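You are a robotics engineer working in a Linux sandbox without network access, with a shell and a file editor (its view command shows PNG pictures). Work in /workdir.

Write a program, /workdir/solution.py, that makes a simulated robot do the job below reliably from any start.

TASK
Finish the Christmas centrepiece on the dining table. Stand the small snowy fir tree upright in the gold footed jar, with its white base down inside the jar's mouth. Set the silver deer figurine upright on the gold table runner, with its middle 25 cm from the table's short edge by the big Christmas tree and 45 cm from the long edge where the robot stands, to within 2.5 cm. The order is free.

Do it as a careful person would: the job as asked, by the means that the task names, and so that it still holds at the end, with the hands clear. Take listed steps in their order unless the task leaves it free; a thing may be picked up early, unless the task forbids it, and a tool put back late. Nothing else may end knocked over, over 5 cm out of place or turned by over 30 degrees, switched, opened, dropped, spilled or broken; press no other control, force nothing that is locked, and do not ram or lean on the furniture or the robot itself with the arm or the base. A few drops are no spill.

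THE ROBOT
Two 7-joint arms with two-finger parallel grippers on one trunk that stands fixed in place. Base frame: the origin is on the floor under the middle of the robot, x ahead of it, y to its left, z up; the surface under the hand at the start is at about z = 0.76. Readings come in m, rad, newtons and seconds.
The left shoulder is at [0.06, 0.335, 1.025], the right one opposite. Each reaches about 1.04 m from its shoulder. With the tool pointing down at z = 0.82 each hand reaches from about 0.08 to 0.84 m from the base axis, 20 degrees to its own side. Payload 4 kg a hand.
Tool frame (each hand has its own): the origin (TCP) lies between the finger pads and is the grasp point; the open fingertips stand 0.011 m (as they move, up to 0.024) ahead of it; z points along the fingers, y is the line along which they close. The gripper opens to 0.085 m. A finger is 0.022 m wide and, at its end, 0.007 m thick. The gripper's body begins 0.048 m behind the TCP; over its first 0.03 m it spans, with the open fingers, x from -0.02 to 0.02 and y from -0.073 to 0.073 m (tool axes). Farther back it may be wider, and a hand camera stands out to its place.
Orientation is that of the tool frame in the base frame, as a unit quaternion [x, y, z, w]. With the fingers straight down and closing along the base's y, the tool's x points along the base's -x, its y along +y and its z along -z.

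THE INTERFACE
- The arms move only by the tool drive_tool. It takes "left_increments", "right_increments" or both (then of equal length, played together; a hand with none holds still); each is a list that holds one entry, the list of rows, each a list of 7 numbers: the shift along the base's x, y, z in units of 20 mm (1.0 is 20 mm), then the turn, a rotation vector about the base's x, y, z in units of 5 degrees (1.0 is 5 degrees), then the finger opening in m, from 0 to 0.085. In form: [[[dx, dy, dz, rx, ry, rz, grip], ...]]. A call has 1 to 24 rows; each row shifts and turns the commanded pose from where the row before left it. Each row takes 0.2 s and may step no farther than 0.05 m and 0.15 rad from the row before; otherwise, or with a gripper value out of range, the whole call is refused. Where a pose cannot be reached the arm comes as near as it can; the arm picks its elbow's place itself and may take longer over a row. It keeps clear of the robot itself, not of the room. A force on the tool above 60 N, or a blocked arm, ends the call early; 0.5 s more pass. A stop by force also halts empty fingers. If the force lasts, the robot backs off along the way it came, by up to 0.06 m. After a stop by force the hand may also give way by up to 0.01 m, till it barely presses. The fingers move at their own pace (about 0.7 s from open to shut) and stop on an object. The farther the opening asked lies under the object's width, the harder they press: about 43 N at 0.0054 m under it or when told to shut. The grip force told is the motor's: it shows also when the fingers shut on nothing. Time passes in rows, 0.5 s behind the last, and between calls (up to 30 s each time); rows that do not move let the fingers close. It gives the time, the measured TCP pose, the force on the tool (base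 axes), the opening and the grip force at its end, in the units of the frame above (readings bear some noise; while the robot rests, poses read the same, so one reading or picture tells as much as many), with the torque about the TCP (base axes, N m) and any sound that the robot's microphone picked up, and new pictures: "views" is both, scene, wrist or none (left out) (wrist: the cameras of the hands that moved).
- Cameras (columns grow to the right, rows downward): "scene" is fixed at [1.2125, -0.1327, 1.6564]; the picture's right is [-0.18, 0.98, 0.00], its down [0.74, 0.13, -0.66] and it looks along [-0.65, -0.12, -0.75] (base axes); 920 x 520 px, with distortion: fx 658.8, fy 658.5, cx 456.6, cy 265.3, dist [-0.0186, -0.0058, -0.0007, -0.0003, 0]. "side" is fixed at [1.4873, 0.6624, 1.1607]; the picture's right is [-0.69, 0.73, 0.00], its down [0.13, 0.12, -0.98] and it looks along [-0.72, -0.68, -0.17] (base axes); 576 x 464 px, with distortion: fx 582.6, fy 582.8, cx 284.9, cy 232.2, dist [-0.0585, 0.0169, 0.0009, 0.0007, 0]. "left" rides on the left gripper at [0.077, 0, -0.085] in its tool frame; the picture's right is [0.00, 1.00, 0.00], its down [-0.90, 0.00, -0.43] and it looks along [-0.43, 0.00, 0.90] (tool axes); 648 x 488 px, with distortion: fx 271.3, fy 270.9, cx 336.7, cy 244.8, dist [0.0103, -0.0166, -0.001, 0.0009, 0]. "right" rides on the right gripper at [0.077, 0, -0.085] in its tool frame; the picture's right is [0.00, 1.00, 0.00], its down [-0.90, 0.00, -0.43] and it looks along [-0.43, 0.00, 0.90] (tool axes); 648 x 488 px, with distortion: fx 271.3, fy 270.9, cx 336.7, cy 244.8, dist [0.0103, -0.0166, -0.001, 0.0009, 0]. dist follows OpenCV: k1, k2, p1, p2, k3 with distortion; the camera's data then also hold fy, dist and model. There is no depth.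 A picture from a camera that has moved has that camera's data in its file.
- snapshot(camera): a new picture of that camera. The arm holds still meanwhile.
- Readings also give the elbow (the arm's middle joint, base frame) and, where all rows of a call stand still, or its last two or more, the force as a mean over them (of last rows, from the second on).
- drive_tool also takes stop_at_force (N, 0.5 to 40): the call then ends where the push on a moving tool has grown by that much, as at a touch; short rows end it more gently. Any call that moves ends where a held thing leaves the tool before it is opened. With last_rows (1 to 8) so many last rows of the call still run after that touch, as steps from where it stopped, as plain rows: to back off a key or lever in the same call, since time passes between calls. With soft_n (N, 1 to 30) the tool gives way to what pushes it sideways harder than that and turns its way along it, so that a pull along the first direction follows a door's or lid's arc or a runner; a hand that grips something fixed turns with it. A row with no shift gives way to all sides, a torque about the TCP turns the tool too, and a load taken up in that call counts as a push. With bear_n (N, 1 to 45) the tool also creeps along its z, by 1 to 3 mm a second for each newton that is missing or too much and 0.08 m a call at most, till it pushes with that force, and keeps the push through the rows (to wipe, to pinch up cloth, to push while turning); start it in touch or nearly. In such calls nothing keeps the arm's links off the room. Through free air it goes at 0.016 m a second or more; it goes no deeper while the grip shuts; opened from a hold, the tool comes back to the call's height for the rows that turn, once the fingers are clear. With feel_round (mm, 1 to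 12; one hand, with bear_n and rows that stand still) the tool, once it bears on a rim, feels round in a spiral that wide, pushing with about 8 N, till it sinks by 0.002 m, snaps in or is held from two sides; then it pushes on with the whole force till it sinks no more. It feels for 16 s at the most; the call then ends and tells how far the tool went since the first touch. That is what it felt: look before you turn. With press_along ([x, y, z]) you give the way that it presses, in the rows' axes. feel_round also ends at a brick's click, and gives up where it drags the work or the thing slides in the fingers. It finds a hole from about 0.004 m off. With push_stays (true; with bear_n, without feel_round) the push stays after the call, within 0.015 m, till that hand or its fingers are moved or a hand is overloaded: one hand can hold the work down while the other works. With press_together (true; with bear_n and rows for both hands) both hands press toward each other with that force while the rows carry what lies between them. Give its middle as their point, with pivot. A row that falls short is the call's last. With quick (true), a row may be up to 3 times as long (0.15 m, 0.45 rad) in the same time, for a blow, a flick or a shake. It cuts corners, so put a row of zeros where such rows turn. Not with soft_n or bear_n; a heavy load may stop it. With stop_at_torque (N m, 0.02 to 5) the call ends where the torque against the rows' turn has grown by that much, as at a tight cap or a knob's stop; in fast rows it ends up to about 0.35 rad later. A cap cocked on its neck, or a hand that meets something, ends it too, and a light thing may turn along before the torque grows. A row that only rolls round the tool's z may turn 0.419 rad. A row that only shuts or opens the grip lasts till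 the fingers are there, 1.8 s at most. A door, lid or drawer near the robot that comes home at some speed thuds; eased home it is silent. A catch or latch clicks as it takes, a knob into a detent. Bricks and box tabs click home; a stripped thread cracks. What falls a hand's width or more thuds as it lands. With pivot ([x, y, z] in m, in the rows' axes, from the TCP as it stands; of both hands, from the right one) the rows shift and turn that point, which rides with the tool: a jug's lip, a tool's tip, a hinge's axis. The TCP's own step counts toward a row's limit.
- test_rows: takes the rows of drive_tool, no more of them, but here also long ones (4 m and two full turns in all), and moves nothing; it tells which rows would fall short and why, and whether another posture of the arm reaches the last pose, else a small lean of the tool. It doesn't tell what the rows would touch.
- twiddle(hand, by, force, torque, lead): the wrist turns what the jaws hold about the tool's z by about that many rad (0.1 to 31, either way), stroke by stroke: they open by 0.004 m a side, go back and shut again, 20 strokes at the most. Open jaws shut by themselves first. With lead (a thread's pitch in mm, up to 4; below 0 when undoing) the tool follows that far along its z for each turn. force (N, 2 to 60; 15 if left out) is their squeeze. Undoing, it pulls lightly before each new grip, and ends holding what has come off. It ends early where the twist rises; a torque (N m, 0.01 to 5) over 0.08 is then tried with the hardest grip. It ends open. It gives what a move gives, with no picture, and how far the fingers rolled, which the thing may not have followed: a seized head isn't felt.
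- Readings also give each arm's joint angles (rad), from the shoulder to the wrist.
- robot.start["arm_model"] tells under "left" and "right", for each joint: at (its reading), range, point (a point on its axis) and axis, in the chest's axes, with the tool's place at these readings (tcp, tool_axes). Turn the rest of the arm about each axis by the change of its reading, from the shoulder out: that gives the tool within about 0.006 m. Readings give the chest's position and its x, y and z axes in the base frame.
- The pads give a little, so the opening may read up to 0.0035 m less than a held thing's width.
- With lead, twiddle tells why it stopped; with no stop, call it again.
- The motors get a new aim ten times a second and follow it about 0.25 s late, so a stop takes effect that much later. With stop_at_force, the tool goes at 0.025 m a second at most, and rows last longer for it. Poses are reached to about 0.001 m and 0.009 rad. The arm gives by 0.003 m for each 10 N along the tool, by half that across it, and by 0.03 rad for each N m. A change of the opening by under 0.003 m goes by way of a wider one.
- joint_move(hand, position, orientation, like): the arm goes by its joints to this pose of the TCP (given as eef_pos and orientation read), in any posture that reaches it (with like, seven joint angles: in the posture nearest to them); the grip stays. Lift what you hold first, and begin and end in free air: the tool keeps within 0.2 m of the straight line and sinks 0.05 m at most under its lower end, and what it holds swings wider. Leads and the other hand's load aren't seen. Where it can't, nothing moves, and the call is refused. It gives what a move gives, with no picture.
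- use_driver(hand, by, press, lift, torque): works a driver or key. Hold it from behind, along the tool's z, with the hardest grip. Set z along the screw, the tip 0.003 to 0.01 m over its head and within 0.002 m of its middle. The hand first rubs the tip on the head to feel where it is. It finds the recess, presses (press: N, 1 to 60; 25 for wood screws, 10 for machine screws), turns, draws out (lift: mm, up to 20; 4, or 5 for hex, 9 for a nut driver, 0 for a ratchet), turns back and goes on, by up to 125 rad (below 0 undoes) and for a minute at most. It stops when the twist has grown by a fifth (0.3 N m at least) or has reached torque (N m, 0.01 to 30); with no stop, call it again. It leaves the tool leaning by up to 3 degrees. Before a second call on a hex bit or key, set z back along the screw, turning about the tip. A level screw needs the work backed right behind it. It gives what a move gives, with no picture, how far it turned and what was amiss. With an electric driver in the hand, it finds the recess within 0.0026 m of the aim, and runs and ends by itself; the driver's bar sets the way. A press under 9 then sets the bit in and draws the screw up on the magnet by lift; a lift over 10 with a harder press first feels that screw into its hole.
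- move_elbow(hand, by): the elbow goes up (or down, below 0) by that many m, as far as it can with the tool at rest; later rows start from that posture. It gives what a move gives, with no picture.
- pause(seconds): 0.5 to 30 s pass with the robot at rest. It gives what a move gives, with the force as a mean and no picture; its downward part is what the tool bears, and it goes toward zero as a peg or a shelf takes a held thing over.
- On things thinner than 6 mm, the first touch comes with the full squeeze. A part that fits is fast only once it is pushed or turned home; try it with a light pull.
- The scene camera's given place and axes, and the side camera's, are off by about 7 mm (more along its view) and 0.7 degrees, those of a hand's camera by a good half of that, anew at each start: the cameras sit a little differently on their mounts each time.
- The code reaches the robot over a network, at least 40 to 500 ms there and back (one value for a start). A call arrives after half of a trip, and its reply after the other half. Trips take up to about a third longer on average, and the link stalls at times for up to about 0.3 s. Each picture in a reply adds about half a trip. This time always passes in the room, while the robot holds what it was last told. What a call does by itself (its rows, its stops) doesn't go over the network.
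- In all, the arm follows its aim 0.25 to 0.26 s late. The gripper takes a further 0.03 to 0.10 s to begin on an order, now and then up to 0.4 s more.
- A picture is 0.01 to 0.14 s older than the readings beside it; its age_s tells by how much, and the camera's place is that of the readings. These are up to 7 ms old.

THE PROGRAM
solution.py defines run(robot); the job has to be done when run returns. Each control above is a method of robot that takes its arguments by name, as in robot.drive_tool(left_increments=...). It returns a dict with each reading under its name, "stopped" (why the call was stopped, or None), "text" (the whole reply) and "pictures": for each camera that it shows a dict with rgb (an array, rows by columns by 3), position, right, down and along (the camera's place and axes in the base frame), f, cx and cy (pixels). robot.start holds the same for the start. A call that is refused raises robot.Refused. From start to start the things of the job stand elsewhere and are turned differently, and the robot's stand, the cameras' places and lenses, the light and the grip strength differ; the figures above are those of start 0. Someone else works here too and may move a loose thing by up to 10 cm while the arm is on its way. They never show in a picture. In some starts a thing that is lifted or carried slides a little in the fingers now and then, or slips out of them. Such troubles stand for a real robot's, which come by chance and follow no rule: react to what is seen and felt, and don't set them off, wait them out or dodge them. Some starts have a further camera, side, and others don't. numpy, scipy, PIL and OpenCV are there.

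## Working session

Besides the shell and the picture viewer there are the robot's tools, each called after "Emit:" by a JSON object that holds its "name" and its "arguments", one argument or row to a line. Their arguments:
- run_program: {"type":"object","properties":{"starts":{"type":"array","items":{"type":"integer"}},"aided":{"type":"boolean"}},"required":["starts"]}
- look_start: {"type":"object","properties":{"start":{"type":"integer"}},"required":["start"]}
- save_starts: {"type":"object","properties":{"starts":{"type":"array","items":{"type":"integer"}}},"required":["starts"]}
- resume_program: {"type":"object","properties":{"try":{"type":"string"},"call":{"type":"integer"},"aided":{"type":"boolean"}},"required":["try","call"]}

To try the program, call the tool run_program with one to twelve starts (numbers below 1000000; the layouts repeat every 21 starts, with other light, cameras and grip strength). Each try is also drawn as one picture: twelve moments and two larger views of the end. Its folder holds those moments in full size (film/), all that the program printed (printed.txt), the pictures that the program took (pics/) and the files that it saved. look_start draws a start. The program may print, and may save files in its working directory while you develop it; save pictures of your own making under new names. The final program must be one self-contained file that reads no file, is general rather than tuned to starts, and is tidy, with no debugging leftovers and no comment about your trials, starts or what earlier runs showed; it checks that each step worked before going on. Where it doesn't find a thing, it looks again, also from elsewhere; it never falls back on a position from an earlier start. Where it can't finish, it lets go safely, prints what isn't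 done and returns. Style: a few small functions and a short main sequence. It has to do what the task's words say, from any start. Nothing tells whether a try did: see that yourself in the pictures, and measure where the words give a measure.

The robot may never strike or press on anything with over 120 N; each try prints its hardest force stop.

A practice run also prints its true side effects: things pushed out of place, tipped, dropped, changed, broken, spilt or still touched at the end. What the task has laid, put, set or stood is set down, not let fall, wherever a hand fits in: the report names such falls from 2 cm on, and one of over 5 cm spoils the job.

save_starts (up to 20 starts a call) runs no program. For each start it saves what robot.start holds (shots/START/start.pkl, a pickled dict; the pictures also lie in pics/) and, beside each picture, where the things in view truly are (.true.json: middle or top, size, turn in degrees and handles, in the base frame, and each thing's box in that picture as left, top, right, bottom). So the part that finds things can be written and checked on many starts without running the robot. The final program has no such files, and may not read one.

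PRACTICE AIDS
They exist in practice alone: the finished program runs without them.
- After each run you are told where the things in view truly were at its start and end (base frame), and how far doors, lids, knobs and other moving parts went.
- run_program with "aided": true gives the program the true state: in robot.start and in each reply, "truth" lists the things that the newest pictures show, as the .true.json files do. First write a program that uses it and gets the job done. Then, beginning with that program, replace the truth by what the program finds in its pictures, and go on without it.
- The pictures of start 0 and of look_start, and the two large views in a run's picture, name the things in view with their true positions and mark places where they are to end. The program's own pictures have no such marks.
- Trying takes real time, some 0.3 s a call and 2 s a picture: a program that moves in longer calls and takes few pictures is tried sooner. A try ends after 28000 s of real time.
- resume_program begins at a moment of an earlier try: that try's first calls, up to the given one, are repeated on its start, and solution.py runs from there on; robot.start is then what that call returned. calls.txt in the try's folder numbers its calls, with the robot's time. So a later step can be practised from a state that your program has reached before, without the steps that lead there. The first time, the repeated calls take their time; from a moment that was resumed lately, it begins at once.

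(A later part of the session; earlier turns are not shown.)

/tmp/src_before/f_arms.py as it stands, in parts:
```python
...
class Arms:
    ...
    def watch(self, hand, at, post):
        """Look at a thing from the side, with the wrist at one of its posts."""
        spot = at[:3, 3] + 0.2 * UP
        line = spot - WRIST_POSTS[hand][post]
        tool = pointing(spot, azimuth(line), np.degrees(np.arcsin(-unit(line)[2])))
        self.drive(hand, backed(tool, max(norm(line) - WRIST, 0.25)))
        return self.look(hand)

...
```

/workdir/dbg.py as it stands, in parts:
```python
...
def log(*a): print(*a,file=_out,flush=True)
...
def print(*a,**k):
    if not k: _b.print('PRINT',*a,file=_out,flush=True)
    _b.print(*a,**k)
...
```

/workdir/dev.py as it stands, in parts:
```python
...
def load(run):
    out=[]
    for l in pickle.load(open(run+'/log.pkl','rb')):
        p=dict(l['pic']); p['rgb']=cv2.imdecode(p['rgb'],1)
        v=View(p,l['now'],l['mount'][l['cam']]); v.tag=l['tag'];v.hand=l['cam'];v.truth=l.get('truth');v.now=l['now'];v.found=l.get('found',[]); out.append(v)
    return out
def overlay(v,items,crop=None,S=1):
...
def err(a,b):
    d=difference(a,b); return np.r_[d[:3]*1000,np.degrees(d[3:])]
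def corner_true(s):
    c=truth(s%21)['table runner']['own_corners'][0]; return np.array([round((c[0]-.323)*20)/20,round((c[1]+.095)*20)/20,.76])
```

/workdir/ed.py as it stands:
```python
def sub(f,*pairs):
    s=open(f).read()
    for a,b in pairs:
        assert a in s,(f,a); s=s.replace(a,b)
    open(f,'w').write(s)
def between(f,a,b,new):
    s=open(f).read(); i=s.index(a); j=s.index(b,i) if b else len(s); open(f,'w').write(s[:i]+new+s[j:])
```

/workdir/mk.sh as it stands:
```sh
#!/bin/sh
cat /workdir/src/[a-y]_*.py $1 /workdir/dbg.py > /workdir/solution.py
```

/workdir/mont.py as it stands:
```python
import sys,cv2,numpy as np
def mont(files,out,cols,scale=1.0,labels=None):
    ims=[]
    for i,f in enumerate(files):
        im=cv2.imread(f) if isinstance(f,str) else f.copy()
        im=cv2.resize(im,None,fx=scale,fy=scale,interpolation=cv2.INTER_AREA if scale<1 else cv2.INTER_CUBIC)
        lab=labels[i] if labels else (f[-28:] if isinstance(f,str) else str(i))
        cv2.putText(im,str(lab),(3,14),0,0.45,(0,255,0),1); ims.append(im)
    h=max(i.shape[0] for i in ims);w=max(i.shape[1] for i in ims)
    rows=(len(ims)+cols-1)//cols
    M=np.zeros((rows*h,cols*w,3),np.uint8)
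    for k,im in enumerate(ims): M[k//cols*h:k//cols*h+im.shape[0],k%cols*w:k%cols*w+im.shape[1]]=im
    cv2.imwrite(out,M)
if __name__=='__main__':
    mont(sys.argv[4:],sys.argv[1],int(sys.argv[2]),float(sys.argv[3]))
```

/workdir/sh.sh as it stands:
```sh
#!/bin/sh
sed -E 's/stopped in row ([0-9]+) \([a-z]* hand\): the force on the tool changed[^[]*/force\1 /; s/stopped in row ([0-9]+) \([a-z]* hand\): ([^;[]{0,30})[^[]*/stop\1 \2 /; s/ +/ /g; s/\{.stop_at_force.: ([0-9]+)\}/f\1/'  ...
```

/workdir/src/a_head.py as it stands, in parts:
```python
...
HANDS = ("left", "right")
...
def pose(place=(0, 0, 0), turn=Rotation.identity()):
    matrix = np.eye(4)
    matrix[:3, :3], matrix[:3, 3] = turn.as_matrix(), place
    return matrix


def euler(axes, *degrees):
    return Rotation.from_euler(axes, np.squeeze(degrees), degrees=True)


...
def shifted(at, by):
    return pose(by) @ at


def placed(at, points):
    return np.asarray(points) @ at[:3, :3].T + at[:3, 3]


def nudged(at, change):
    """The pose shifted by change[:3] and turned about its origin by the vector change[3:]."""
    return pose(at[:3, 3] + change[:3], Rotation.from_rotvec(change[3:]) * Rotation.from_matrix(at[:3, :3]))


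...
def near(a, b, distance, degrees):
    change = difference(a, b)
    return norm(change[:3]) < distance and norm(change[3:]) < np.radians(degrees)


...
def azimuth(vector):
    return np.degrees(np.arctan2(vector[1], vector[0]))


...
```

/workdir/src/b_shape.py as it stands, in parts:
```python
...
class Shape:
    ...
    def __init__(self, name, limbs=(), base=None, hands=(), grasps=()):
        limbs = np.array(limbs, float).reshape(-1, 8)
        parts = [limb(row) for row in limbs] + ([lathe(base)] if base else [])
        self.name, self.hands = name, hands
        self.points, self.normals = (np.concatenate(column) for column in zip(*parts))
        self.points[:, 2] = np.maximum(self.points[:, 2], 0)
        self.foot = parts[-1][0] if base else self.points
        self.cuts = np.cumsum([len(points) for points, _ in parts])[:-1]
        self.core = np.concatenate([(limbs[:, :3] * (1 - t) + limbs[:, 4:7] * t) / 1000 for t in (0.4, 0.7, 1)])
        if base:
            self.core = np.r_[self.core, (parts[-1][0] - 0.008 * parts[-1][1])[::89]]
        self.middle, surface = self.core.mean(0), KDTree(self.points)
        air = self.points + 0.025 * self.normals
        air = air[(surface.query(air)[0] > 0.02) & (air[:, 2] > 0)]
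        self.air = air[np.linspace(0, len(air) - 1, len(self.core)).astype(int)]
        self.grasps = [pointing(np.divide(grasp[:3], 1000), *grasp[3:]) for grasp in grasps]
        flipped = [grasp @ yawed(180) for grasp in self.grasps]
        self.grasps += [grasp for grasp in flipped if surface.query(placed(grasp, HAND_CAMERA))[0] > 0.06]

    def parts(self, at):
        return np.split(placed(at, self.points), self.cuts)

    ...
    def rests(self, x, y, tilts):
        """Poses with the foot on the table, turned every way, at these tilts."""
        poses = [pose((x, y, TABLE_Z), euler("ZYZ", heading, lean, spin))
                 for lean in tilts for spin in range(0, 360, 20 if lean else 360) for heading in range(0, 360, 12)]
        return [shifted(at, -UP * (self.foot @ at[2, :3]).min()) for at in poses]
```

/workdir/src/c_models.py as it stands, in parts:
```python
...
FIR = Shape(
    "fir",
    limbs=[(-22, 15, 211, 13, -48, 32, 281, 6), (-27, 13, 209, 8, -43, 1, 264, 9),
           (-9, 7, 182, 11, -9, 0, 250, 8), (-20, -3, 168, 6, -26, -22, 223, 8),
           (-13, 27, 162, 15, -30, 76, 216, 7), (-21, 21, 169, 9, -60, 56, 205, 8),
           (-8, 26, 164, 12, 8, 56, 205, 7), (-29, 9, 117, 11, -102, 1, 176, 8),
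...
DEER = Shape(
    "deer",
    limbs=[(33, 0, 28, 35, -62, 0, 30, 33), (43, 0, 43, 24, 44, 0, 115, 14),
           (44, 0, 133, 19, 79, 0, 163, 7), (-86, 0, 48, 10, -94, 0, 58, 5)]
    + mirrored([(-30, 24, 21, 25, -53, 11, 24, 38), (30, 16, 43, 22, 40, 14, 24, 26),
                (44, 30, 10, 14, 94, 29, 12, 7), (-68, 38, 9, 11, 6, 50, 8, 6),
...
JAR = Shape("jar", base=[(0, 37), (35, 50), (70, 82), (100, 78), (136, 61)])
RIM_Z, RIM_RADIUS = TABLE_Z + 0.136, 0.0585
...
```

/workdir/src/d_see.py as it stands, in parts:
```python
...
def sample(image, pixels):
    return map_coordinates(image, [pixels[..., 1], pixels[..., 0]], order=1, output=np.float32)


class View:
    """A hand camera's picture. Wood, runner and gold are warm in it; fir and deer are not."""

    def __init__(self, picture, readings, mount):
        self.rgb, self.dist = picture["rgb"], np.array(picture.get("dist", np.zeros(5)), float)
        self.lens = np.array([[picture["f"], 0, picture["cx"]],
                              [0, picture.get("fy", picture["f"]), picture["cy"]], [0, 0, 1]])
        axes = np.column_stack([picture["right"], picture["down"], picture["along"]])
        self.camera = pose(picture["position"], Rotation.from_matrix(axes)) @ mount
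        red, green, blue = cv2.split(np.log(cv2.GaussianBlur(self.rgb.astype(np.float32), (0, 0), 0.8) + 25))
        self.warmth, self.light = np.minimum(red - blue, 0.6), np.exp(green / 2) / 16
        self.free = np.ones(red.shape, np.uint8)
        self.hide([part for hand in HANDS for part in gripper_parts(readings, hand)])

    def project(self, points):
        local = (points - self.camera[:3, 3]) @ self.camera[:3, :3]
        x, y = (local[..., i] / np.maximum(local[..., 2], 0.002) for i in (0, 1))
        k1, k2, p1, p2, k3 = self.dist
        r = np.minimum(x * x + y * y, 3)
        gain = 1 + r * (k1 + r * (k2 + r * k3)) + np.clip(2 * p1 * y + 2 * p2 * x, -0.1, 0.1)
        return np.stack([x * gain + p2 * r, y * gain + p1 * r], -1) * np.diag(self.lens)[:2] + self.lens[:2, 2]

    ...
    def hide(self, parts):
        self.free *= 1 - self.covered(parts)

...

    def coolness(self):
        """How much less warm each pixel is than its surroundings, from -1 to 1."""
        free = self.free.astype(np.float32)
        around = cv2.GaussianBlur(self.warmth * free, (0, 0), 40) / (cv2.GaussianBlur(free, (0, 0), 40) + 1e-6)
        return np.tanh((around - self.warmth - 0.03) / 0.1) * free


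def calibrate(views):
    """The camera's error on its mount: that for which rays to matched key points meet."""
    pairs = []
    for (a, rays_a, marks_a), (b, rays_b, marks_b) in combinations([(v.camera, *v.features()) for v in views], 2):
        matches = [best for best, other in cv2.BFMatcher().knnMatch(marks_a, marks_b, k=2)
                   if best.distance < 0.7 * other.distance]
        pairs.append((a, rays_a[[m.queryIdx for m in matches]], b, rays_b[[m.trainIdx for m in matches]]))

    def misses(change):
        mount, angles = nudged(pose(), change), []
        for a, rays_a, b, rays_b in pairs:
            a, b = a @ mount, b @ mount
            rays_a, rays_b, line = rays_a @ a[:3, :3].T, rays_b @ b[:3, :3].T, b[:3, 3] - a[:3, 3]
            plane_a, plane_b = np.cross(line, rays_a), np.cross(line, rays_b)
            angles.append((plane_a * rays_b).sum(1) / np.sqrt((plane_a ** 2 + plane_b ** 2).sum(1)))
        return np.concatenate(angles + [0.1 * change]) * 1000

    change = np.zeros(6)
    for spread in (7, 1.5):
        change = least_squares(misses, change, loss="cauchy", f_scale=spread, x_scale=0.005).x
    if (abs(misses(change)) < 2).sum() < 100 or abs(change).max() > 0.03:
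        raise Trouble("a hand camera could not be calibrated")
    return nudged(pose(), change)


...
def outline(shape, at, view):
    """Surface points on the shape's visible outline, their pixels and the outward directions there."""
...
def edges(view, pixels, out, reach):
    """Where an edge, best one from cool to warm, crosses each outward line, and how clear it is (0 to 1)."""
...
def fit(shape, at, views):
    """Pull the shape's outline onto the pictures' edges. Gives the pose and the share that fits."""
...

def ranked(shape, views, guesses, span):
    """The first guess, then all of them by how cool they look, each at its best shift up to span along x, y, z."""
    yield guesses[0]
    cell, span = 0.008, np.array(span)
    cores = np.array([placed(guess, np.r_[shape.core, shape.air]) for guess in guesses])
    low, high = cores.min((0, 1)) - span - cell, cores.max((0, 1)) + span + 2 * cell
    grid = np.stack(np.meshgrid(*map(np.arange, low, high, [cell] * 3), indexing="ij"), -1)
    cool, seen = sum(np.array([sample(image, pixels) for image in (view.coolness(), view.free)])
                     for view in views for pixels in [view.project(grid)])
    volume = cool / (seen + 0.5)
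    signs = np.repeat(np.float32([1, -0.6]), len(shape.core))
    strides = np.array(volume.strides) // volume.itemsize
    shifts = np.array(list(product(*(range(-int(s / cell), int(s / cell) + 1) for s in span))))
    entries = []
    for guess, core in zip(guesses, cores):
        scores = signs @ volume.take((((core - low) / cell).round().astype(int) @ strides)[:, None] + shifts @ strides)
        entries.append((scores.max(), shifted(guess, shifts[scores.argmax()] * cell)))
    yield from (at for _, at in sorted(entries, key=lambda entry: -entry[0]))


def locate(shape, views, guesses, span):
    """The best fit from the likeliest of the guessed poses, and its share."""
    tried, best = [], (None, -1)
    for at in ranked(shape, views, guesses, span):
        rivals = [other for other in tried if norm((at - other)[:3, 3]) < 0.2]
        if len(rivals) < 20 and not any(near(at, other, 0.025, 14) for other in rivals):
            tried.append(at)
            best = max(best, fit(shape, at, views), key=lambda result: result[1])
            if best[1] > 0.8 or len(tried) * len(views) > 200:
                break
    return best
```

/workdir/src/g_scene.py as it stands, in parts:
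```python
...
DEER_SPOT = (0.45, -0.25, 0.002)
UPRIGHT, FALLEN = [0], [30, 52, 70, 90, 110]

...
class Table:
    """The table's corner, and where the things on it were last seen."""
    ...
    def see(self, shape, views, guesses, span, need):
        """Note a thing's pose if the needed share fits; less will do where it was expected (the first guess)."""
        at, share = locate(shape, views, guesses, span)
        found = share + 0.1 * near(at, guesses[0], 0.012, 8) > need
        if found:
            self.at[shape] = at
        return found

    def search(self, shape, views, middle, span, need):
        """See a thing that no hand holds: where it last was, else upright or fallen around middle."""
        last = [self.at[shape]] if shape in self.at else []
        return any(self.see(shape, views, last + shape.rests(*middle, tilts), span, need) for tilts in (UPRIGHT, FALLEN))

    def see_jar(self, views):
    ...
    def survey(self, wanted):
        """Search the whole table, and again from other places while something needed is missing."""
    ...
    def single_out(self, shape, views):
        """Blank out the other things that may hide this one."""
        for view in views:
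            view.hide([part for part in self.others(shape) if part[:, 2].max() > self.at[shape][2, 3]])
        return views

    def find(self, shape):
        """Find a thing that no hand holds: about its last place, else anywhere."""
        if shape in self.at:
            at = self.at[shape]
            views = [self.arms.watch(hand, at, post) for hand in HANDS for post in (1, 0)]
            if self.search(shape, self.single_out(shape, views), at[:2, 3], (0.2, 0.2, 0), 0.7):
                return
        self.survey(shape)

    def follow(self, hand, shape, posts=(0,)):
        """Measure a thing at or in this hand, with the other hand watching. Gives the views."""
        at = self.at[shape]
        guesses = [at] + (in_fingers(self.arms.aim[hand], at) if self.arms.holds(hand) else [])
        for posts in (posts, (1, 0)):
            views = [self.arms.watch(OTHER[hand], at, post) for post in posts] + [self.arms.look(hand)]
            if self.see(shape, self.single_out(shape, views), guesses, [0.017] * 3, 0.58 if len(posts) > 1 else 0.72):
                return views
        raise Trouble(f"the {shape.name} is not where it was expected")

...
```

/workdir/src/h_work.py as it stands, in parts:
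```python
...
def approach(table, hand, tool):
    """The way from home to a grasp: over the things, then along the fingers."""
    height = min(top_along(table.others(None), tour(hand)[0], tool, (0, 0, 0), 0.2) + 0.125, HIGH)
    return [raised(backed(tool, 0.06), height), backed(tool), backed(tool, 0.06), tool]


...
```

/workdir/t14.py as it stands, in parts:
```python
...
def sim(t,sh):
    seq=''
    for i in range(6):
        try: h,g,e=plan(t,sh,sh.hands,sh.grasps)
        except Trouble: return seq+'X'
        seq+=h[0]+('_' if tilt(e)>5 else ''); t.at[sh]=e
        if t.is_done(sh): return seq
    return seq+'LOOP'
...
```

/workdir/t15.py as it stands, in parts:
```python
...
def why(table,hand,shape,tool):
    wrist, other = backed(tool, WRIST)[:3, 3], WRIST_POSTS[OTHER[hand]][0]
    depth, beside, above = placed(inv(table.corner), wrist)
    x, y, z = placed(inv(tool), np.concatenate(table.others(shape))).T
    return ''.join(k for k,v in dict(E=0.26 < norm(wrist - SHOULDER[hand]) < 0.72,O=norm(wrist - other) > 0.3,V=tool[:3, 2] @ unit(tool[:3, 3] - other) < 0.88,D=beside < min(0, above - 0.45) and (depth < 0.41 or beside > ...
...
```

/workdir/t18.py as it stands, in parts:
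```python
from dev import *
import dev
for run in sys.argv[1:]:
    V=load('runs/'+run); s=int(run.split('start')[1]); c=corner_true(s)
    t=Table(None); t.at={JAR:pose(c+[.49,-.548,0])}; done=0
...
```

```bash
cd /workdir && python - <<'EOF'
from ed import *
between('src/b_shape.py','        self.core =','        self.grasps = [','''        core = np.concatenate([(limbs[:, :3] * (1 - t) + limbs[:, 4:7] * t) / 1000 for t in (0.4, 0.7, 1)])
        if base:
            core = np.r_[core, (self.foot - 0.008 * parts[-1][1])[::89]]
        self.middle, surface = core.mean(0), KDTree(self.points)
        air = self.points + 0.025 * self.normals
        air = air[(surface.query(air)[0] > 0.02) & (air[:, 2] > 0)]
        self.probes = np.r_[core, air[np.linspace(0, len(air) - 1, len(core)).astype(int)]]
        self.signs = np.repeat(np.float32([1, -0.6]), len(core))
''')
between('src/d_see.py','    def coolness','def calibrate','''    def cues(self):
        """From -1 to 1, whether each pixel is less warm than its surroundings, and whether it is also rough."""
        free = self.free.astype(np.float32)
        around = blur(self.warmth * free, 40) / (blur(free, 40) + 1e-6)
        cool = np.tanh((around - self.warmth - 0.03) / 0.1)
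        rough = np.tanh(blur(abs(self.light - blur(self.light, 2)), 2) / 0.009 - 1)
        return cool * free, np.minimum(cool, rough) * free


''')
sub('src/d_see.py',('class View:','''def blur(image, sigma):
    return cv2.GaussianBlur(image, (0, 0), sigma)


class View:'''),('cv2.GaussianBlur(self.rgb.astype(np.float32), (0, 0), 0.8)','blur(self.rgb.astype(np.float32), 0.8)'))
between('src/d_see.py','def ranked','def locate','''def ranked(shape, views, guesses, span):
    """The first guess, then all by how well they match the cues, each at its best shift up to span along x, y, z."""
    yield guesses[0]
    cell, span = 0.008, np.array(span)
    probes = np.array([placed(guess, shape.probes) for guess in guesses])
    low, high = probes.min((0, 1)) - span - cell, probes.max((0, 1)) + span + 2 * cell
    grid = np.stack(np.meshgrid(*map(np.arange, low, high, [cell] * 3), indexing="ij"), -1)
    *cues, seen = sum(np.array([sample(image, pixels) for image in (*view.cues(), view.free)])
                      for view in views for pixels in [view.project(grid)])
    volume = np.array(cues) / (seen + 0.5)
    strides = np.array(seen.strides) // seen.itemsize
    bushy = shape.probes[:, 2] > shape.foot[:, 2].max()
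    shifts = np.array(list(product(*(range(-int(s / cell), int(s / cell) + 1) for s in span))))
    entries = []
    for guess, cells in zip(guesses, ((probes - low) / cell).round().astype(int) @ strides + bushy * seen.size):
        scores = shape.signs @ volume.take(cells[:, None] + shifts @ strides)
        entries.append((scores.max(), shifted(guess, shifts[scores.argmax()] * cell)))
    yield from (at for _, at in sorted(entries, key=lambda entry: -entry[0]))


''')
sub('src/g_scene.py',('UPRIGHT, FALLEN = [0], [30, 52, 70, 90, 110]','TILTS = (0, 28, 44, 57, 70, 84, 98, 112)'),
('''        return any(self.see(shape, views, last + shape.rests(*middle, tilts), span, need) for tilts in (UPRIGHT, FALLEN))
''','''        return (self.see(shape, views, last + shape.rests(*middle, [0]), span, 0.78)
                or self.see(shape, views, last + shape.rests(*middle, TILTS), span, need))
'''))
EOF
cat > t21.py <<'EOF'
from dev import *
import dev
for run in sys.argv[1:]:
    V=load(run)[:10]; t=Table(None); out=[]
    for sh,f in zip((FIR,DEER),V[9].found):
        t0=time.process_time(); k=[near(g,f[2][0],.03,20) for g in ranked(sh,V,sh.rests(.55,0,[0]),(.35,.5,0))].index(True); out.append(k)
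    print(run[-3:],out,end='; ',flush=True)
EOF
(python t18.py 020_start141 020_start143 016_start122 019_start129 018_start1 018_start9 > o1.txt 2>&1 &); python t21.py runs/016* runs/019* runs/020* > o2.txt 2>&1; sleep 30; cat o1.txt o2.txt
```

```text
020_start141 21 4 old q 0.37 tilt 124 new False 0.31 0.62 [ 482. -102.  758.] 0 DIFF 30s
020_start141 31 10 old q 0.54 tilt 128 new False 0.47 0.58 [ 482. -102.  758.] 0 DIFF 119s
020_start143 33 4 old q 0.64 tilt 85 new True 0.37 0.79 [697. -40. 789.] 53 DIFF 29s
020_start143 43 4 old q 0.58 tilt 65 new True 0.49 0.91 [698. -40. 788.] 53 DIFF 15s
020_start143 53 4 old q 0.91 tilt 53 new True 0.91 [698. -40. 788.] 53 same 0s
016_start122 21 4 old q 0.59 tilt 51 new True 0.37 0.9 [ 481. -279.  788.] 49 DIFF 14s
016_start122 29 4 old q 0.62 tilt 52 new True 0.4 0.91 [ 481. -279.  789.] 49 DIFF 14s
019_start129 24 4 old q 0.89 tilt 71 new True 0.45 0.88 [ 552. -115.  802.] 72 same 15s
019_start129 44 4 old q 0.62 tilt 20 new True 0.68 0.86 [676. -50. 775.] 28 DIFF 15s
019_start129 66 4 old q 0.90 tilt 71 new True 0.39 0.9 [661. -46. 803.] 71 same 14s
115 [1, 1]; 116 [1, 1]; 117 [1, 2]; 118 [1, 1]; 119 [1, 1]; 120 [1, 1]; 121 [1, 1]; 122 [1, 1]; 123 [1, 1]; 124 [1, 1]; 125 [1, 1]; 122 [1, 1]; 126 [1, 1]; 127 [1, 1]; 128 [1, 1]; 129 [1, 1]; 130 [1, 1]; 131 [1, 1]; 132 [1, 1]; 133 [1, 1]; 134 [1, 1]; 135 [1, 1]; 136 [1, 1]; 122 [1, 1]; 129 [1, 1]; 137 [1, 1]; 138 [1, 3]; 139 [1, 1]; 140 [1, 1]; 141 [1, 1]; 142 [1, 1]; 143 [1, 1]; 144 [1, 1]; 145 [1, 1]; 146 [1, 1]; 
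```

```bash
cd /workdir && cat o1.txt | tail -6; cat > t22.py <<'EOF'
from dev import *
a=pickle.load(open('/tmp/a141.pkl','rb')); V=load('runs/020_start141'); i=int(sys.argv[1]); vs=V[i:i+10]
tried=[]
for k,at in enumerate(ranked(FIR,vs,FIR.rests(.55,0,TILTS),(.35,.5,0))):
    rivals = [other for other in tried if norm((at - other)[:3, 3]) < 0.2]
    if len(rivals) < 20 and not any(near(at, other, 0.025, 14) for other in rivals):
        tried.append(at)
        if len(rivals)<2 or near(at,a,.06,30): print(k,len(tried),(at[:3,3]*1000).round(),Rotation.from_matrix(at[:3,:3]).as_euler('ZYZ',degrees=True),round(fit(FIR,at,vs)[1],2))
EOF
(python -W ignore t22.py 22 > o1.txt 2>&1 &); python -W ignore t22.py 32 > o2.txt 2>&1; sleep 10; cat o1.txt o2.txt
```

```text
018_start1 13 4 old q 0.64 tilt 79 new True 0.41 0.89 [ 462. -199.  787.] 50 DIFF 14s
018_start1 23 4 old q 0.66 tilt 79 new True 0.65 0.9 [ 462. -200.  787.] 50 DIFF 15s
018_start1 42 4 old q 0.90 tilt 58 new True 0.69 0.9 [ 440. -193.  793.] 58 same 15s
018_start9 13 4 old q 0.88 tilt 95 new True 0.41 0.88 [ 392. -281.  824.] 95 same 14s
018_start9 44 4 old q 0.87 tilt 94 new True 0.45 0.87 [ 477. -278.  821.] 94 same 15s
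018_start9 64 4 old q 0.88 tilt 95 new True 0.88 [ 494. -293.  824.] 95 same 0s
0 1 [550.   0. 760.] [0. 0. 0.] 0.11
1 2 [ 766. -496.  783.] [108.  44.  80.] 0.53
2 3 [ 758. -456.  809.] [-96.  84. -60.] 0.5
197 31 [374. 288. 760.] [144.   0.   0.] 0.27
239 34 [366. 328. 774.] [-72.  28.  40.] 0.26
457 43 [ 382. -152.  828.] [180.  98. 160.] 0.81
798 55 [ 382. -144.  846.] [-180.  112.  -80.] 0.53
868 60 [ 374. -128.  846.] [-168.  112.  180.] 0.77
919 65 [ 374. -152.  846.] [180. 112. 160.] 0.81
1065 71 [ 382. -152.  828.] [180.  98. 180.] 0.81
1129 76 [ 390. -144.  809.] [-180.   84.  180.] 0.81
1187 81 [ 382. -120.  828.] [-168.   98.  160.] 0.81
0 1 [550.   0. 760.] [0. 0. 0.] 0.09
1 2 [ 758. -480.  846.] [-84. 112. -80.] 0.53
2 3 [ 750. -480.  846.] [-84. 112. -60.] 0.52
99 24 [382. 272. 760.] [144.   0.   0.] 0.29
106 25 [358. 296. 774.] [-48.  28.  20.] 0.29
481 45 [ 358. -160.  774.] [144.  28.  60.] 0.38
523 47 [ 382. -152.  846.] [-180.  112.  -60.] 0.51
1167 70 [ 382. -152.  828.] [180.  98. 160.] 0.74
1193 74 [ 374. -144.  846.] [-168.  112.  160.] 0.53
2925 104 [ 206. -384.  809.] [180.  84. -80.] 0.54
```

```bash
cd /workdir && cat > t23.py <<'EOF'
from t15 import *
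a=pickle.load(open('/tmp/a141.pkl','rb')); c=corner_true(141); t=Table(A()); t.corner=pose(c); t.at={JAR:pose(c+[.49,-.548,0]),FIR:a,DEER:pose((.378,.283,.76),euler('z',-90))}
for i,g in enumerate(FIR.grasps):
    st=a@g
    if st[2,2]<-.55: print(i,(st[:3,3]*1000).round(),round(azimuth(st[:,2])),round(np.degrees(np.arcsin(-st[2,2]))),[' '.join(why(t,h,FIR,x) for x in approach(t,h,st)) for h in HANDS])
print(sim(t,FIR))
EOF
python t23.py
```

```text
9 [ 159. -138.  769.] 13 36 ['- - - T', '- - E ET']
10 [ 157. -146.  770.] -8 51 ['- - - T', '- - E ET']
14 [ 157. -146.  770.] -16 66 ['- - - T', '- - E ET']
16 [ 138. -138.  761.] -56 46 ['- E T T', '- - T T']
17 [ 131. -138.  758.] 61 46 ['E E T T', 'E E ET ET']
31 [208. -55. 843.] -102 53 ['- - - -', 'OV OV OV V']
32 [ 216. -230.  776.] 20 66 ['- - - T', '- E E ET']
39 [ 159. -138.  769.] 13 36 ['- - - T', '- - E ET']
49 [208. -55. 843.] -102 53 ['- - - -', 'OV OV OV V']
l_rr
```

```bash
cd /workdir && python - <<'EOF'
from ed import *
between('src/g_scene.py','    def find(','    def follow','''    def find(self, shape):
        """Find a thing that no hand holds: about its last place, from close by or from above; else anywhere."""
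        def around_last_place(views):
            return self.search(shape, self.single_out(shape, views), self.at[shape][:2, 3], (0.2, 0.2, 0), 0.7)

        if shape in self.at:
            close_views = [self.arms.watch(hand, self.at[shape], post) for hand in HANDS for post in (1, 0)]
            if around_last_place(close_views) or around_last_place(self.arms.survey()):
                return
        self.survey(shape)

''')
sub('src/d_see.py',('len(tried) * len(views) > 200','len(tried) > 60'))
EOF
./mk.sh; cat > resume_init.py <<'EOF'

_T=Table.__init__
def _ti(s,arms):
    _T(s,arms); s.corner=pose((.3,.45,.76)); s.at={JAR:pose((.79,-.097,.76)),FIR:pose((.482,-.101,.758),euler('z',78)),DEER:pose((.378,.283,.76),euler('z',-90))}
    arms.survey()
Table.__init__=_ti
EOF
./mk.sh resume_init.py
```

```text
(no output)
```

Emit:
{"name": "resume_program", "arguments": {
  "try": "020_start141",
  "call": 72,
  "aided": true
}}

```text
start 141: the program ran to its end; ended at 1289 s after 725 calls; force stops 0; side effects: none; picture: runs/021_start141/film.png
truly, at the start (base frame, m): small snowy fir tree middle [0.47, -0.127, 0.905], turned 77.0 degrees; jar top [0.79, -0.098, 0.803], turned -90.0 degrees; deer figurine middle [0.377, 0.283, 0.844], turned -90.0 degrees; table runner middle [0.796, -0.563, 0.761], its own corners [[0.623, 0.355, 0.761], [0.622, -1.477, 0.761], [0.967, -1.479, 0.761], [0.967, 0.352, 0.761]], 100% lying open; glitter bauble middle [0.446, 0.563, 1.035], turned -11.0 degrees; hammered ball ornament middle [0.666, -0.347, 0.798], turned -120.0 degrees; jar lid middle [0.72, -0.207, 0.816], turned -50.0 degrees; pine sprig middle [0.831, -0.253, 0.913], turned -115.0 degrees; footed jar middle [0.79, -0.098, 0.829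], turned -90.0 degrees
truly, at the end (base frame, m): small snowy fir tree middle [0.785, -0.069, 0.965], turned -71.0 degrees; deer figurine middle [0.75, 0.2, 0.845], turned 169.0 degrees; table runner middle [0.796, -0.563, 0.761], its own corners [[0.623, 0.354, 0.761], [0.622, -1.477, 0.761], [0.967, -1.479, 0.761], [0.967, 0.352, 0.761]], 100% lying open; glitter bauble middle [0.446, 0.563, 1.035], turned -11.0 degrees
```

```bash
cd /workdir && grep -E "LOCATE fir|PLAN|PRINT|FAIL|shot" runs/021_start141/out.txt | awk '/shot/{s=$2;next}{print s,$0}' | head -40 | ./sh.sh 110; for s in 138 139 140; do echo == $s;  grep -E "LOCATE|PLAN|PRINT|FAIL|shot" runs/020_start$s/out.txt | awk '/shot/{s=$2;next}{print s,$0}' | grep -B2 -A2 -E "q 0\.[0-6]|stopped on" | ./sh.sh 130; done
```

```text
13 LOCATE fir 4 [ 0.337 -0.148 0.773] yaw -33 tilt 7.8 q 0.32 6.1s
13 LOCATE fir 4 [ 0.38 -0.129 0.829] yaw 108 tilt 98.1 q 0.54 26.3s
23 LOCATE fir 10 [ 0.338 -0.15 0.765] yaw -10 tilt 8.3 q 0.46 12.7s
23 LOCATE fir 10 [ 0.382 -0.141 0.827] yaw -134 tilt 97.9 q 0.81 19.2s
23 PLAN fir left grasp [0.028 0.098 0.166] hd -135 p -15 end [0.521 0.077 0.805] yaw 69 tilt 70.0
26 LOCATE fir 2 [ 0.383 -0.142 0.825] yaw -127 tilt 97.1 q 0.83 0.2s
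28 LOCATE fir 2 [ 0.382 -0.143 0.825] yaw -128 tilt 97.7 q 0.83 0.2s
30 LOCATE fir 2 [ 0.382 -0.142 0.825] yaw -126 tilt 97.6 q 0.83 0.2s
32 LOCATE fir 2 [ 0.382 -0.141 0.824] yaw -127 tilt 97.1 q 0.80 0.2s
34 LOCATE fir 2 [ 0.382 -0.142 0.864] yaw -126 tilt 97.6 q 0.82 0.2s
36 LOCATE fir 2 [ 0.381 -0.144 0.93 ] yaw -127 tilt 97.6 q 0.85 0.2s
38 LOCATE fir 2 [ 0.428 -0.069 0.903] yaw -47 tilt 89.1 q 0.85 0.2s
40 LOCATE fir 2 [ 0.475 -0.007 0.867] yaw 35 tilt 77.6 q 0.91 0.1s
42 LOCATE fir 2 [0.52 0.079 0.846] yaw 69 tilt 70.5 q 0.93 0.2s
44 LOCATE fir 2 [0.523 0.077 0.813] yaw 70 tilt 70.5 q 0.92 0.2s
44 544 left [ 0.428 -0.066 0.9 ] hd -35 p 39 FAIL force5 [-0.7 0.6 1. -0.2 -0.2 0.3] F [1.3, 0.1, 0.1] gap 0.0
46 LOCATE fir 2 [0.522 0.076 0.806] yaw 70 tilt 69.7 q 0.93 0.2s
46 558 left [0.374 0.066 1.2 ] hd -35 p 39 FAIL None [ -15.1 -50.3 -146.7 0.1 0.1 0. ] F [-0.4, -0.4, 0.2] gap
50 LOCATE fir 4 [0.533 0.073 0.802] yaw 37 tilt 72.6 q 0.96 0.5s
50 PLAN fir right grasp [-0.027 0.01 0.218] hd 170 p 60 end [ 0.51 -0.06 0.76] yaw -120 tilt 0.0
53 LOCATE fir 2 [0.534 0.074 0.804] yaw 37 tilt 72.5 q 0.91 0.3s
55 LOCATE fir 2 [0.533 0.073 0.801] yaw 38 tilt 71.7 q 0.93 0.2s
57 LOCATE fir 2 [0.534 0.073 0.801] yaw 38 tilt 71.7 q 0.91 0.3s
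59 LOCATE fir 2 [0.534 0.073 0.801] yaw 38 tilt 71.7 q 0.89 0.2s
61 LOCATE fir 2 [0.531 0.068 0.82 ] yaw 39 tilt 66.2 q 0.88 0.2s
63 LOCATE fir 2 [0.531 0.067 0.955] yaw 40 tilt 64.6 q 0.83 0.2s
65 LOCATE fir 2 [0.527 0.038 0.944] yaw 99 tilt 59.0 q 0.85 0.2s
65 700 right [ 0.646 -0.118 1.062] hd 137 p 65 FAIL None [-24.3 -17.9 -16.4 1.3 7.8 -16.4] F [0.0, 0.4, -1.0] 
67 LOCATE fir 2 [0.523 0.03 0.945] yaw 129 tilt 56.2 q 0.91 0.2s
67 711 right [ 0.649 -0.104 1.073] hd 131 p 70 FAIL None [-22.9 -24. -22.7 0.9 11.1 -18.8] F [0.0, -0.2, -0.6]
69 LOCATE fir 2 [0.516 0.026 0.941] yaw 142 tilt 53.9 q 0.91 0.2s
69 726 right [ 0.643 -0.084 1.086] hd 120 p 76 FAIL None [ -9. -15.9 -12.6 1.1 6.4 -11.2] F [-0.5, 0.1, -0.9] 
71 LOCATE fir 2 [0.508 0.008 0.932] yaw 169 tilt 44.0 q 0.84 0.2s
73 LOCATE fir 2 [ 0.51 -0.013 0.885] yaw -163 tilt 29.7 q 0.84 0.2s
75 LOCATE fir 2 [ 0.511 -0.035 0.842] yaw -142 tilt 16.0 q 0.89 0.2s
77 LOCATE fir 2 [ 0.511 -0.06 0.797] yaw -120 tilt 0.4 q 0.90 0.2s
79 LOCATE fir 2 [ 0.509 -0.061 0.768] yaw -120 tilt 0.4 q 0.89 0.2s
81 LOCATE fir 2 [ 0.511 -0.06 0.758] yaw -120 tilt 0.4 q 0.89 0.2s
85 LOCATE fir 4 [ 0.51 -0.062 0.76 ] yaw -118 tilt 0.5 q 0.95 0.5s
85 PLAN fir left grasp [-0.027 0.01 0.232] hd 40 p 45 end [ 0.79 -0.097 0.822] yaw -70 tilt 0.0
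== 138
18 LOCATE fir 2 [ 0.449 -0.2 0.762] yaw -90 tilt 0.3 q 0.75 0.3s
20 LOCATE fir 2 [ 0.456 -0.192 0.8 ] yaw -90 tilt 2.0 q 0.73 10.2s
22 LOCATE fir 2 [ 0.459 -0.186 0.937] yaw -90 tilt 3.3 q 0.59 10.6s
25 LOCATE fir 3 [ 0.455 -0.187 0.936] yaw -90 tilt 2.6 q 0.59 14.4s
28 LOCATE fir 3 [ 0.55 -0.188 0.936] yaw -84 tilt 2.5 q 0.66 13.2s
31 LOCATE fir 3 [ 0.644 -0.189 0.937] yaw -83 tilt 1.8 q 0.78 14.1s
34 LOCATE fir 3 [ 0.738 -0.197 0.938] yaw -71 tilt 0.3 q 0.89 0.5s
--
54 LOCATE deer 2 [0.289 0.131 0.759] yaw -90 tilt 0.3 q 0.90 0.3s
56 LOCATE deer 2 [0.289 0.131 0.758] yaw -90 tilt 0.3 q 0.89 0.2s
58 LOCATE deer 2 [0.307 0.127 0.769] yaw -96 tilt 4.8 q 0.27 0.3s
61 LOCATE deer 3 [0.302 0.126 0.769] yaw -94 tilt 5.2 q 0.27 0.4s
61 PRINT Trying again: the deer is not where it was expected
61 485 left [0.45 0.228 1.124] hd -149 p 42 FAIL None [-0.9 0. 4. 1.8 0.4 7.5] F [-0.2, -0.3, 0.0] gap 0.0854 q [-0.5 0.9 -1.1 0.9
== 139
9 PLAN fir right grasp [-0.027 0.01 0.232] hd 40 p 45 end [ 0.791 -0.147 0.822] yaw -55 tilt 0.0
12 LOCATE fir 2 [ 0.409 -0.183 0.757] yaw 88 tilt 1.1 q 0.89 0.2s
14 LOCATE fir 2 [ 0.429 -0.225 0.767] yaw 87 tilt 7.2 q 0.56 0.6s
17 LOCATE fir 3 [ 0.424 -0.199 0.765] yaw 87 tilt 3.4 q 0.33 0.5s
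17 PRINT Trying again: the fir is not where it was expected
17 138 right [ 0.499 -0.336 1.162] hd 128 p 46 FAIL None [-16.9 22.6 -29.6 -0.3 0. -0.5] F [-0.8, -0.1, 0.7] gap 0.0852 q [-0.6 0.
== 140
51 LOCATE deer 2 [0.339 0.091 0.759] yaw -90 tilt 0.5 q 0.93 0.3s
53 LOCATE deer 2 [0.339 0.091 0.759] yaw -90 tilt 0.4 q 0.93 0.2s
55 LOCATE deer 2 [0.348 0.048 0.739] yaw -90 tilt 3.3 q 0.39 0.4s
58 LOCATE deer 3 [0.34 0.09 0.774] yaw -95 tilt 3.8 q 0.29 0.3s
58 PRINT Trying again: the deer is not where it was expected
62 LOCATE deer 4 [0.346 0.021 0.759] yaw -90 tilt 0.5 q 0.89 1.2s
--
69 LOCATE deer 2 [0.346 0.022 0.757] yaw -90 tilt 1.9 q 0.86 0.3s
69 394 left [ 0.347 -0.029 0.873] hd 91 p 74 FAIL force2 [-0.2 -3.3 10.5 -0.5 0.1 0.1] F [1.0, 0.1, 1.0] gap 0.0852 q [ 0.9 0.7 -0
69 PRINT Trying again: the hand was stopped on its way to the deer
73 LOCATE deer 4 [0.346 0.021 0.759] yaw -90 tilt 0.4 q 0.90 0.8s
73 PLAN deer left grasp [0.047 0. 0.118] hd 180 p 84 end [0.701 0.099 0.762] yaw 170 tilt 0.0
```

```bash
cd /workdir && for r in runs/01[569]_* runs/02[01]_*; do awk -v r=${r#runs/} '/^PLAN/{p=$2" "$(NF-10)" "$0} /FAIL stopped/ && /.force.: 5/{match($0,/\[[^]]*\] F /); e=substr($0,RSTART,RLENGTH-3); match(p,/grasp.* end/); print r,substr(p,RSTART,RLENGTH),e}' $r/out.txt; done | ./sh.sh; grep -h "^PLAN deer" runs/01[569]_*/out.txt runs/02[01]_*/out.txt | grep -E "0.047 +0\. +0.118\] hd 180" | sed -E 's/.* p ([0-9]+) end.*/\1/' | sort | uniq -c; python - <<'EOF'
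from dev import *
V=load('runs/020_start138'); a=V[25].found[0][2][0]
W=load('runs/020_start140'); d=W[69].found[0][2][0]; k=[i for i in range(74,90) if W[i].found][3]
ims=[overlay(V[i],[(FIR,a)],400) for i in (23,24,25)]+[overlay(W[k-1],[(DEER,W[k].found[0][2][0])],400)]
mont(ims,'v/m.png',4)
EOF
```

```text
015_start105 grasp [0.047 0. 0.118] hd 180 p 80 end [-1. -1.5 3. -0.3 0. 0.2]
015_start106 grasp [0.047 0. 0.118] hd 180 p 80 end [ 0.7 -0.9 2. 0.3 0.3 0.1]
015_start108 grasp [0.047 0. 0.118] hd 180 p 80 end [ 2.3 -2.3 1.7 -0.2 -0.3 -0. ]
015_start109 grasp [0.047 0. 0.118] hd 180 p 80 end [-0.7 -0.1 3.1 -0.1 -0. 0.1]
015_start111 grasp [0.047 0. 0.118] hd 180 p 76 end [-1.7 -2. 8.6 -0.5 -0.4 0.1]
015_start112 grasp [0.047 0. 0.118] hd 180 p 76 end [ 1.6 -0.2 5. 0. 0. -0. ]
015_start115 grasp [0.047 0. 0.118] hd 180 p 80 end [ 0.7 -2.5 3.5 -0. 0.1 0.3]
016_start115 grasp [0.047 0. 0.118] hd 180 p 80 end [ 1.3 -0.1 3.6 0. 0.2 0.4]
016_start117 grasp [0.047 0. 0.118] hd 180 p 80 end [-0.5 -0.4 1.4 0.2 0.1 -0. ]
016_start117 grasp [0.047 0. 0.118] hd 180 p 76 end [-1.3 -0.9 4.5 -0.3 -0.2 0.2]
016_start118 grasp [0.047 0. 0.118] hd 180 p 76 end [ 0.4 -1.5 6. -0.2 -0.3 0.4]
016_start121 grasp [0.047 0. 0.118] hd 180 p 80 end [-1.7 -1.6 2.2 -0.2 -0. 0.1]
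016_start123 grasp [0.047 0. 0.118] hd 180 p 76 end [ 0.3 -1.5 5.9 -0.1 0.1 0.4]
016_start125 grasp [0.047 0. 0.118] hd 180 p 80 end [ 0.1 -1.1 2.1 -0.2 -0.1 0.1]
019_start122 grasp [0.047 0. 0.118] hd 180 p 76 end [-0.6 -0. 4.6 -0.3 -0. 0.1]
019_start126 grasp [0.047 0. 0.118] hd 180 p 80 end [ 0.8 -0.2 3.5 -0.3 -0.2 0. ]
019_start127 grasp [0.047 0. 0.118] hd 180 p 80 end [-1.5 1.6 0.4 0.1 0.3 -0.2]
019_start129 grasp [0.047 0. 0.118] hd 180 p 80 end [ 0.1 -1.3 2.9 -0.3 -0. 0.1]
019_start130 grasp [0.047 0. 0.118] hd 180 p 76 end [-0.1 -1.8 7.1 -0.4 -0.1 0.3]
019_start130 grasp [0.047 0. 0.118] hd 180 p 76 end [ 2.3 -3.5 8.4 -0.4 0.2 0.5]
019_start131 grasp [0.047 0. 0.118] hd 180 p 80 end [-0.7 -1.3 3.1 0.1 -0.1 0.2]
019_start132 grasp [0.047 0. 0.118] hd 180 p 80 end [-1.3 -1.9 1. -0.2 0.3 -0. ]
019_start133 grasp [0.047 0. 0.118] hd 180 p 80 end [ 2. -0.7 2.1 -0. -0.3 -0.1]
019_start134 grasp [0.047 0. 0.118] hd 180 p 80 end [ 2. -1.6 5.1 -0. -0.4 0.3]
020_start122 grasp [0.047 0. 0.118] hd 180 p 80 end [ 0.9 -0.7 3. 0.2 -0.2 0.4]
020_start129 grasp [0.047 0. 0.118] hd 180 p 80 end [ 0.9 -0.6 4.1 -0.4 0.1 -0.1]
020_start137 grasp [0.047 0. 0.118] hd 180 p 76 end [-3.1 1. 2.7 -0.2 -0.1 0. ]
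020_start138 grasp [0.047 0. 0.118] hd 180 p 76 end [ 0.5 -1.5 4.9 0.1 -0.2 0.1]
020_start140 grasp [0.047 0. 0.118] hd 180 p 76 end [-0.2 -3.3 10.5 -0.5 0.1 0.1]
020_start140 grasp [0.047 0. 0.118] hd 180 p 84 end [-0.4 0.4 3.5 0. -0.3 -0.2]
020_start142 grasp [0.047 0. 0.118] hd 180 p 80 end [-2.5 -1.5 2.6 0.2 0. 0.1]
     11 76
     52 80
      4 84
      1 90
```

View /workdir/v/m.png

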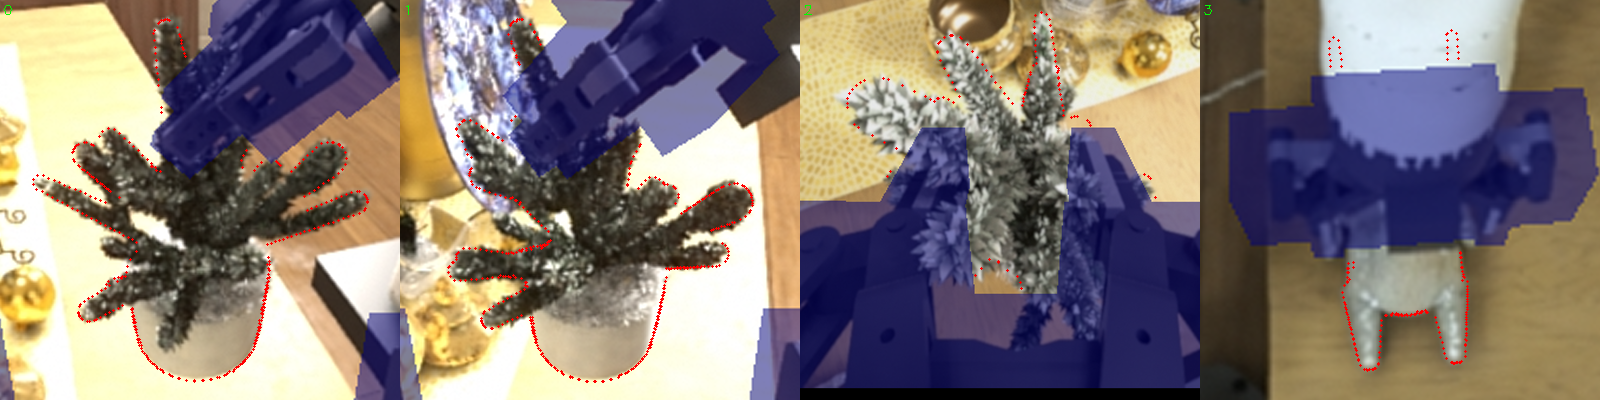

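```bash
cd /workdir && cat > t24.py <<'EOF'
from dev import *
from scipy.linalg import block_diag
def fit2(shape, at, views, W):
    scales = [max(1, 0.3 / norm(placed(at, shape.middle) - view.camera[:3, 3])) for view in views]
    slips=np.zeros((len(views),2))
    for reach in (12, 12, 9, 6, 4, 4, 3, 3):
        slopes, gaps, weights, outs = [], [], [], []
        for view, scale, slip in zip(views, scales, slips):
            index, pixels, out = outline(shape, at, view)
            found, clearness = edges(view, pixels+slip*scale, out, reach * scale)
            moves = [view.project(placed(nudged(at, step), shape.points[index])) - pixels for step in np.eye(6) * 1e-4]
            slopes.append((np.array(moves) * out).sum(2).T / 1e-4 / scale)
            gaps.append(((found - pixels-slip*scale) * out).sum(1) / scale)
            weights.append(clearness ** 2); outs.append(out)
        slopes, gaps, weights = map(np.concatenate, (slopes, gaps, weights))
        slopes=np.c_[slopes,block_diag(*outs)]
        change = np.zeros(slopes.shape[1])
        for _ in range(4):
            weighted = slopes.T * weights / (1 + ((gaps - slopes @ change) * 3 / reach) ** 2)
            change = np.linalg.solve(weighted @ slopes + np.diag([1e5] * 3 + [1e3] * 3+[W]*slips.size), weighted @ gaps-np.r_[np.zeros(6),W*slips.ravel()])
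        at = nudged(at, change[:6]); slips+=change[6:].reshape(-1,2)
    return at, (weights * (abs(gaps) < 1.6)).sum() / max(len(gaps), 300), slips
for run in sys.argv[1:]:
    V=load('runs/'+run); s=int(run.split('start')[1]); c=corner_true(s); jar=JAR.parts(pose(c+[.49,-.548,0])); n_=0
    print(run,[err(pose(),m) for m in pickle.load(open('runs/'+run+'/log.pkl','rb'))[-1]['mount'].values()])
    for i,v in enumerate(V):
        for name,n,(at,q) in v.found:
            if not .55<q<.73 or n>3 or n_>3: continue
            shape=FIR if name=='fir' else DEER; views=V[i-n+1:i+1]; n_+=1
            if at[2,3]<RIM_Z:
                for w in views: w.hide(jar)
            print('  ',i,name,n,'q %.2f'%q,'single',[round(fit(shape,at,[w])[1]*max(1,300/max(1,len(outline(shape,at,w)[0]))),2).item() for w in views],[len(outline(shape,at,w)[0]) for w in views],*['| %.2f %s d %.0f'%(q2,sl.ravel(),norm(err(at,a)[:3])) for W in (10,) for a,q2,sl in [fit2(shape,at,views,W)]])
EOF
python t24.py 020_start138 019_start122 020_start129 016_start115 015_start107 015_start113 018_start9
```

```text
020_start138 [array([ 2.9,  3.9,  6.3, -0.2, -0.5,  0.1]), array([ 2. ,  0.9,  1.9, -0.2, -0.1, -0.2])]
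   20 fir 2 q 0.73 single [0.7699999809265137, 0.5600000023841858] [422, 138] | 0.73 [-0.  -0.2 -0.1  0.1] d 1
   22 fir 2 q 0.59 single [0.49000000953674316, 0.7599999904632568] [474, 150] | 0.59 [-0.4  0.4  0.3  0.1] d 1
   25 fir 3 q 0.59 single [0.6299999952316284, 0.5099999904632568, 0.7699999809265137] [412, 473, 142] | 0.60 [ 0.  -0.2 -0.4  0.3  0.2  0. ] d 0
   28 fir 3 q 0.66 single [0.6000000238418579, 0.7200000286102295, 0.75] [407, 426, 141] | 0.66 [ 0.   0.2 -0.1 -0.2  0.1  0.1] d 0
019_start122 [array([ 3.4,  1.2, 12.3, -0.6,  0.3, -0. ]), array([ 0.1,  0.3,  2.1, -0.2, -0.1, -0.1])]
   81 fir 2 q 0.72 single [0.7799999713897705, 0.7099999785423279] [355, 144] | 0.74 [-0.6  0.7  0.5  0. ] d 2
   84 fir 3 q 0.69 single [0.7599999904632568, 0.6299999952316284, 0.8100000023841858] [478, 422, 140] | 0.70 [-0.2  0.6 -0.1 -0.2  0.5  0.4] d 1
   114 deer 2 q 0.63 single [0.8799999952316284, 0.4300000071525574] [264, 312] | 0.61 [ 0.   0.8  0.1 -0.3] d 11
   117 deer 3 q 0.68 single [1.0399999618530273, 0.9700000286102295, 0.7699999809265137] [257, 251, 317] | 0.93 [-0.6  0.1 -0.2  0.1  0.3  0.1] d 10
020_start129 [array([-1.4,  1.2, -5.4,  0. , -0.3,  0. ]), array([ 2.5,  2.6, -2.4,  0.3,  0.2, -0.1])]
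   65 deer 2 q 0.70 single [0.9300000071525574, 0.4399999976158142] [300, 237] | 0.69 [-0.4 -0.   0.2  0.1] d 1
016_start115 [array([ 2.3, -0.9, -4.7, -0.5,  0.1,  0.1]), array([-1.3,  4.5,  2.6,  0.2, -0.1,  0. ])]
   24 fir 2 q 0.60 single [0.6299999952316284, 0.6299999952316284] [392, 174] | 0.59 [-0.5  0.2 -0.3 -0.1] d 1
   27 fir 3 q 0.64 single [0.6600000262260437, 0.6200000047683716, 0.6299999952316284] [439, 376, 176] | 0.65 [ 0.3  0.  -0.6  0.  -0.1 -0.3] d 1
015_start107 [array([ 3.5,  1.3, -0.6, -0.2, -0.1,  0.2]), array([ 1.6, -3.5,  0.5,  0. , -0. , -0.2])]
   18 fir 2 q 0.67 single [0.9200000166893005, 0.6100000143051147] [325, 191] | 0.79 [-0.2  0.5  0.3  0.1] d 1
   22 fir 2 q 0.71 single [0.7900000214576721, 0.7400000095367432] [451, 170] | 0.78 [-0.1  0.3  0.3 -0. ] d 0
   25 fir 3 q 0.59 single [0.75, 0.6499999761581421, 0.8500000238418579] [447, 433, 173] | 0.72 [-0.4 -0.1  0.2  0.4  0.   0. ] d 2
   63 deer 2 q 0.72 single [1.0299999713897705, 0.4000000059604645] [276, 277] | 0.70 [-0.5  0.2  0.1 -0.1] d 1
015_start113 [array([-3.2,  3.6,  5.8, -0.1, -0.2,  0.1]), array([-2. , -0.4,  5.3,  0. , -0.2,  0.4])]
   52 fir 3 q 0.68 single [0.7599999904632568, 0.8799999952316284, 0.7900000214576721] [398, 407, 155] | 0.80 [ 0.   0.   0.3  0.2 -0.1 -0.3] d 0
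   55 fir 3 q 0.72 single [0.7900000214576721, 0.8299999833106995, 0.7799999713897705] [369, 417, 154] | 0.80 [ 0.2  0.4  0.2  0.   0.1 -0.2] d 1
   113 deer 2 q 0.73 single [0.9800000190734863, 0.3799999952316284] [335, 241] | 0.72 [ 0.2  0.2 -0.1 -0.1] d 6
018_start9 [array([-2.3, -0.3,  5.2,  0.1, -0.5,  0.3]), array([-0.2,  8.7,  0.4, -0. ,  0.4,  0.2])]
   32 fir 2 q 0.57 single [0.6700000166893005, 0.3499999940395355] [407, 115] | 0.51 [ 0.1 -0.2  0.   0. ] d 3
   35 fir 3 q 0.68 single [0.75, 0.7200000286102295, 0.1899999976158142] [638, 685, 89] | 0.70 [-0.2  0.5 -0.1 -0.5  0.1  0. ] d 7
   37 fir 2 q 0.56 single [0.6899999976158142, 0.4000000059604645] [425, 120] | 0.55 [-0.6  0.1 -0.1  0.1] d 14
   60 fir 3 q 0.57 single [0.6299999952316284, 0.699999988079071, 0.3100000023841858] [372, 594, 330] | 0.56 [-0.1 -0.7 -0.3  0.5 -0.1  0. ] d 1
```

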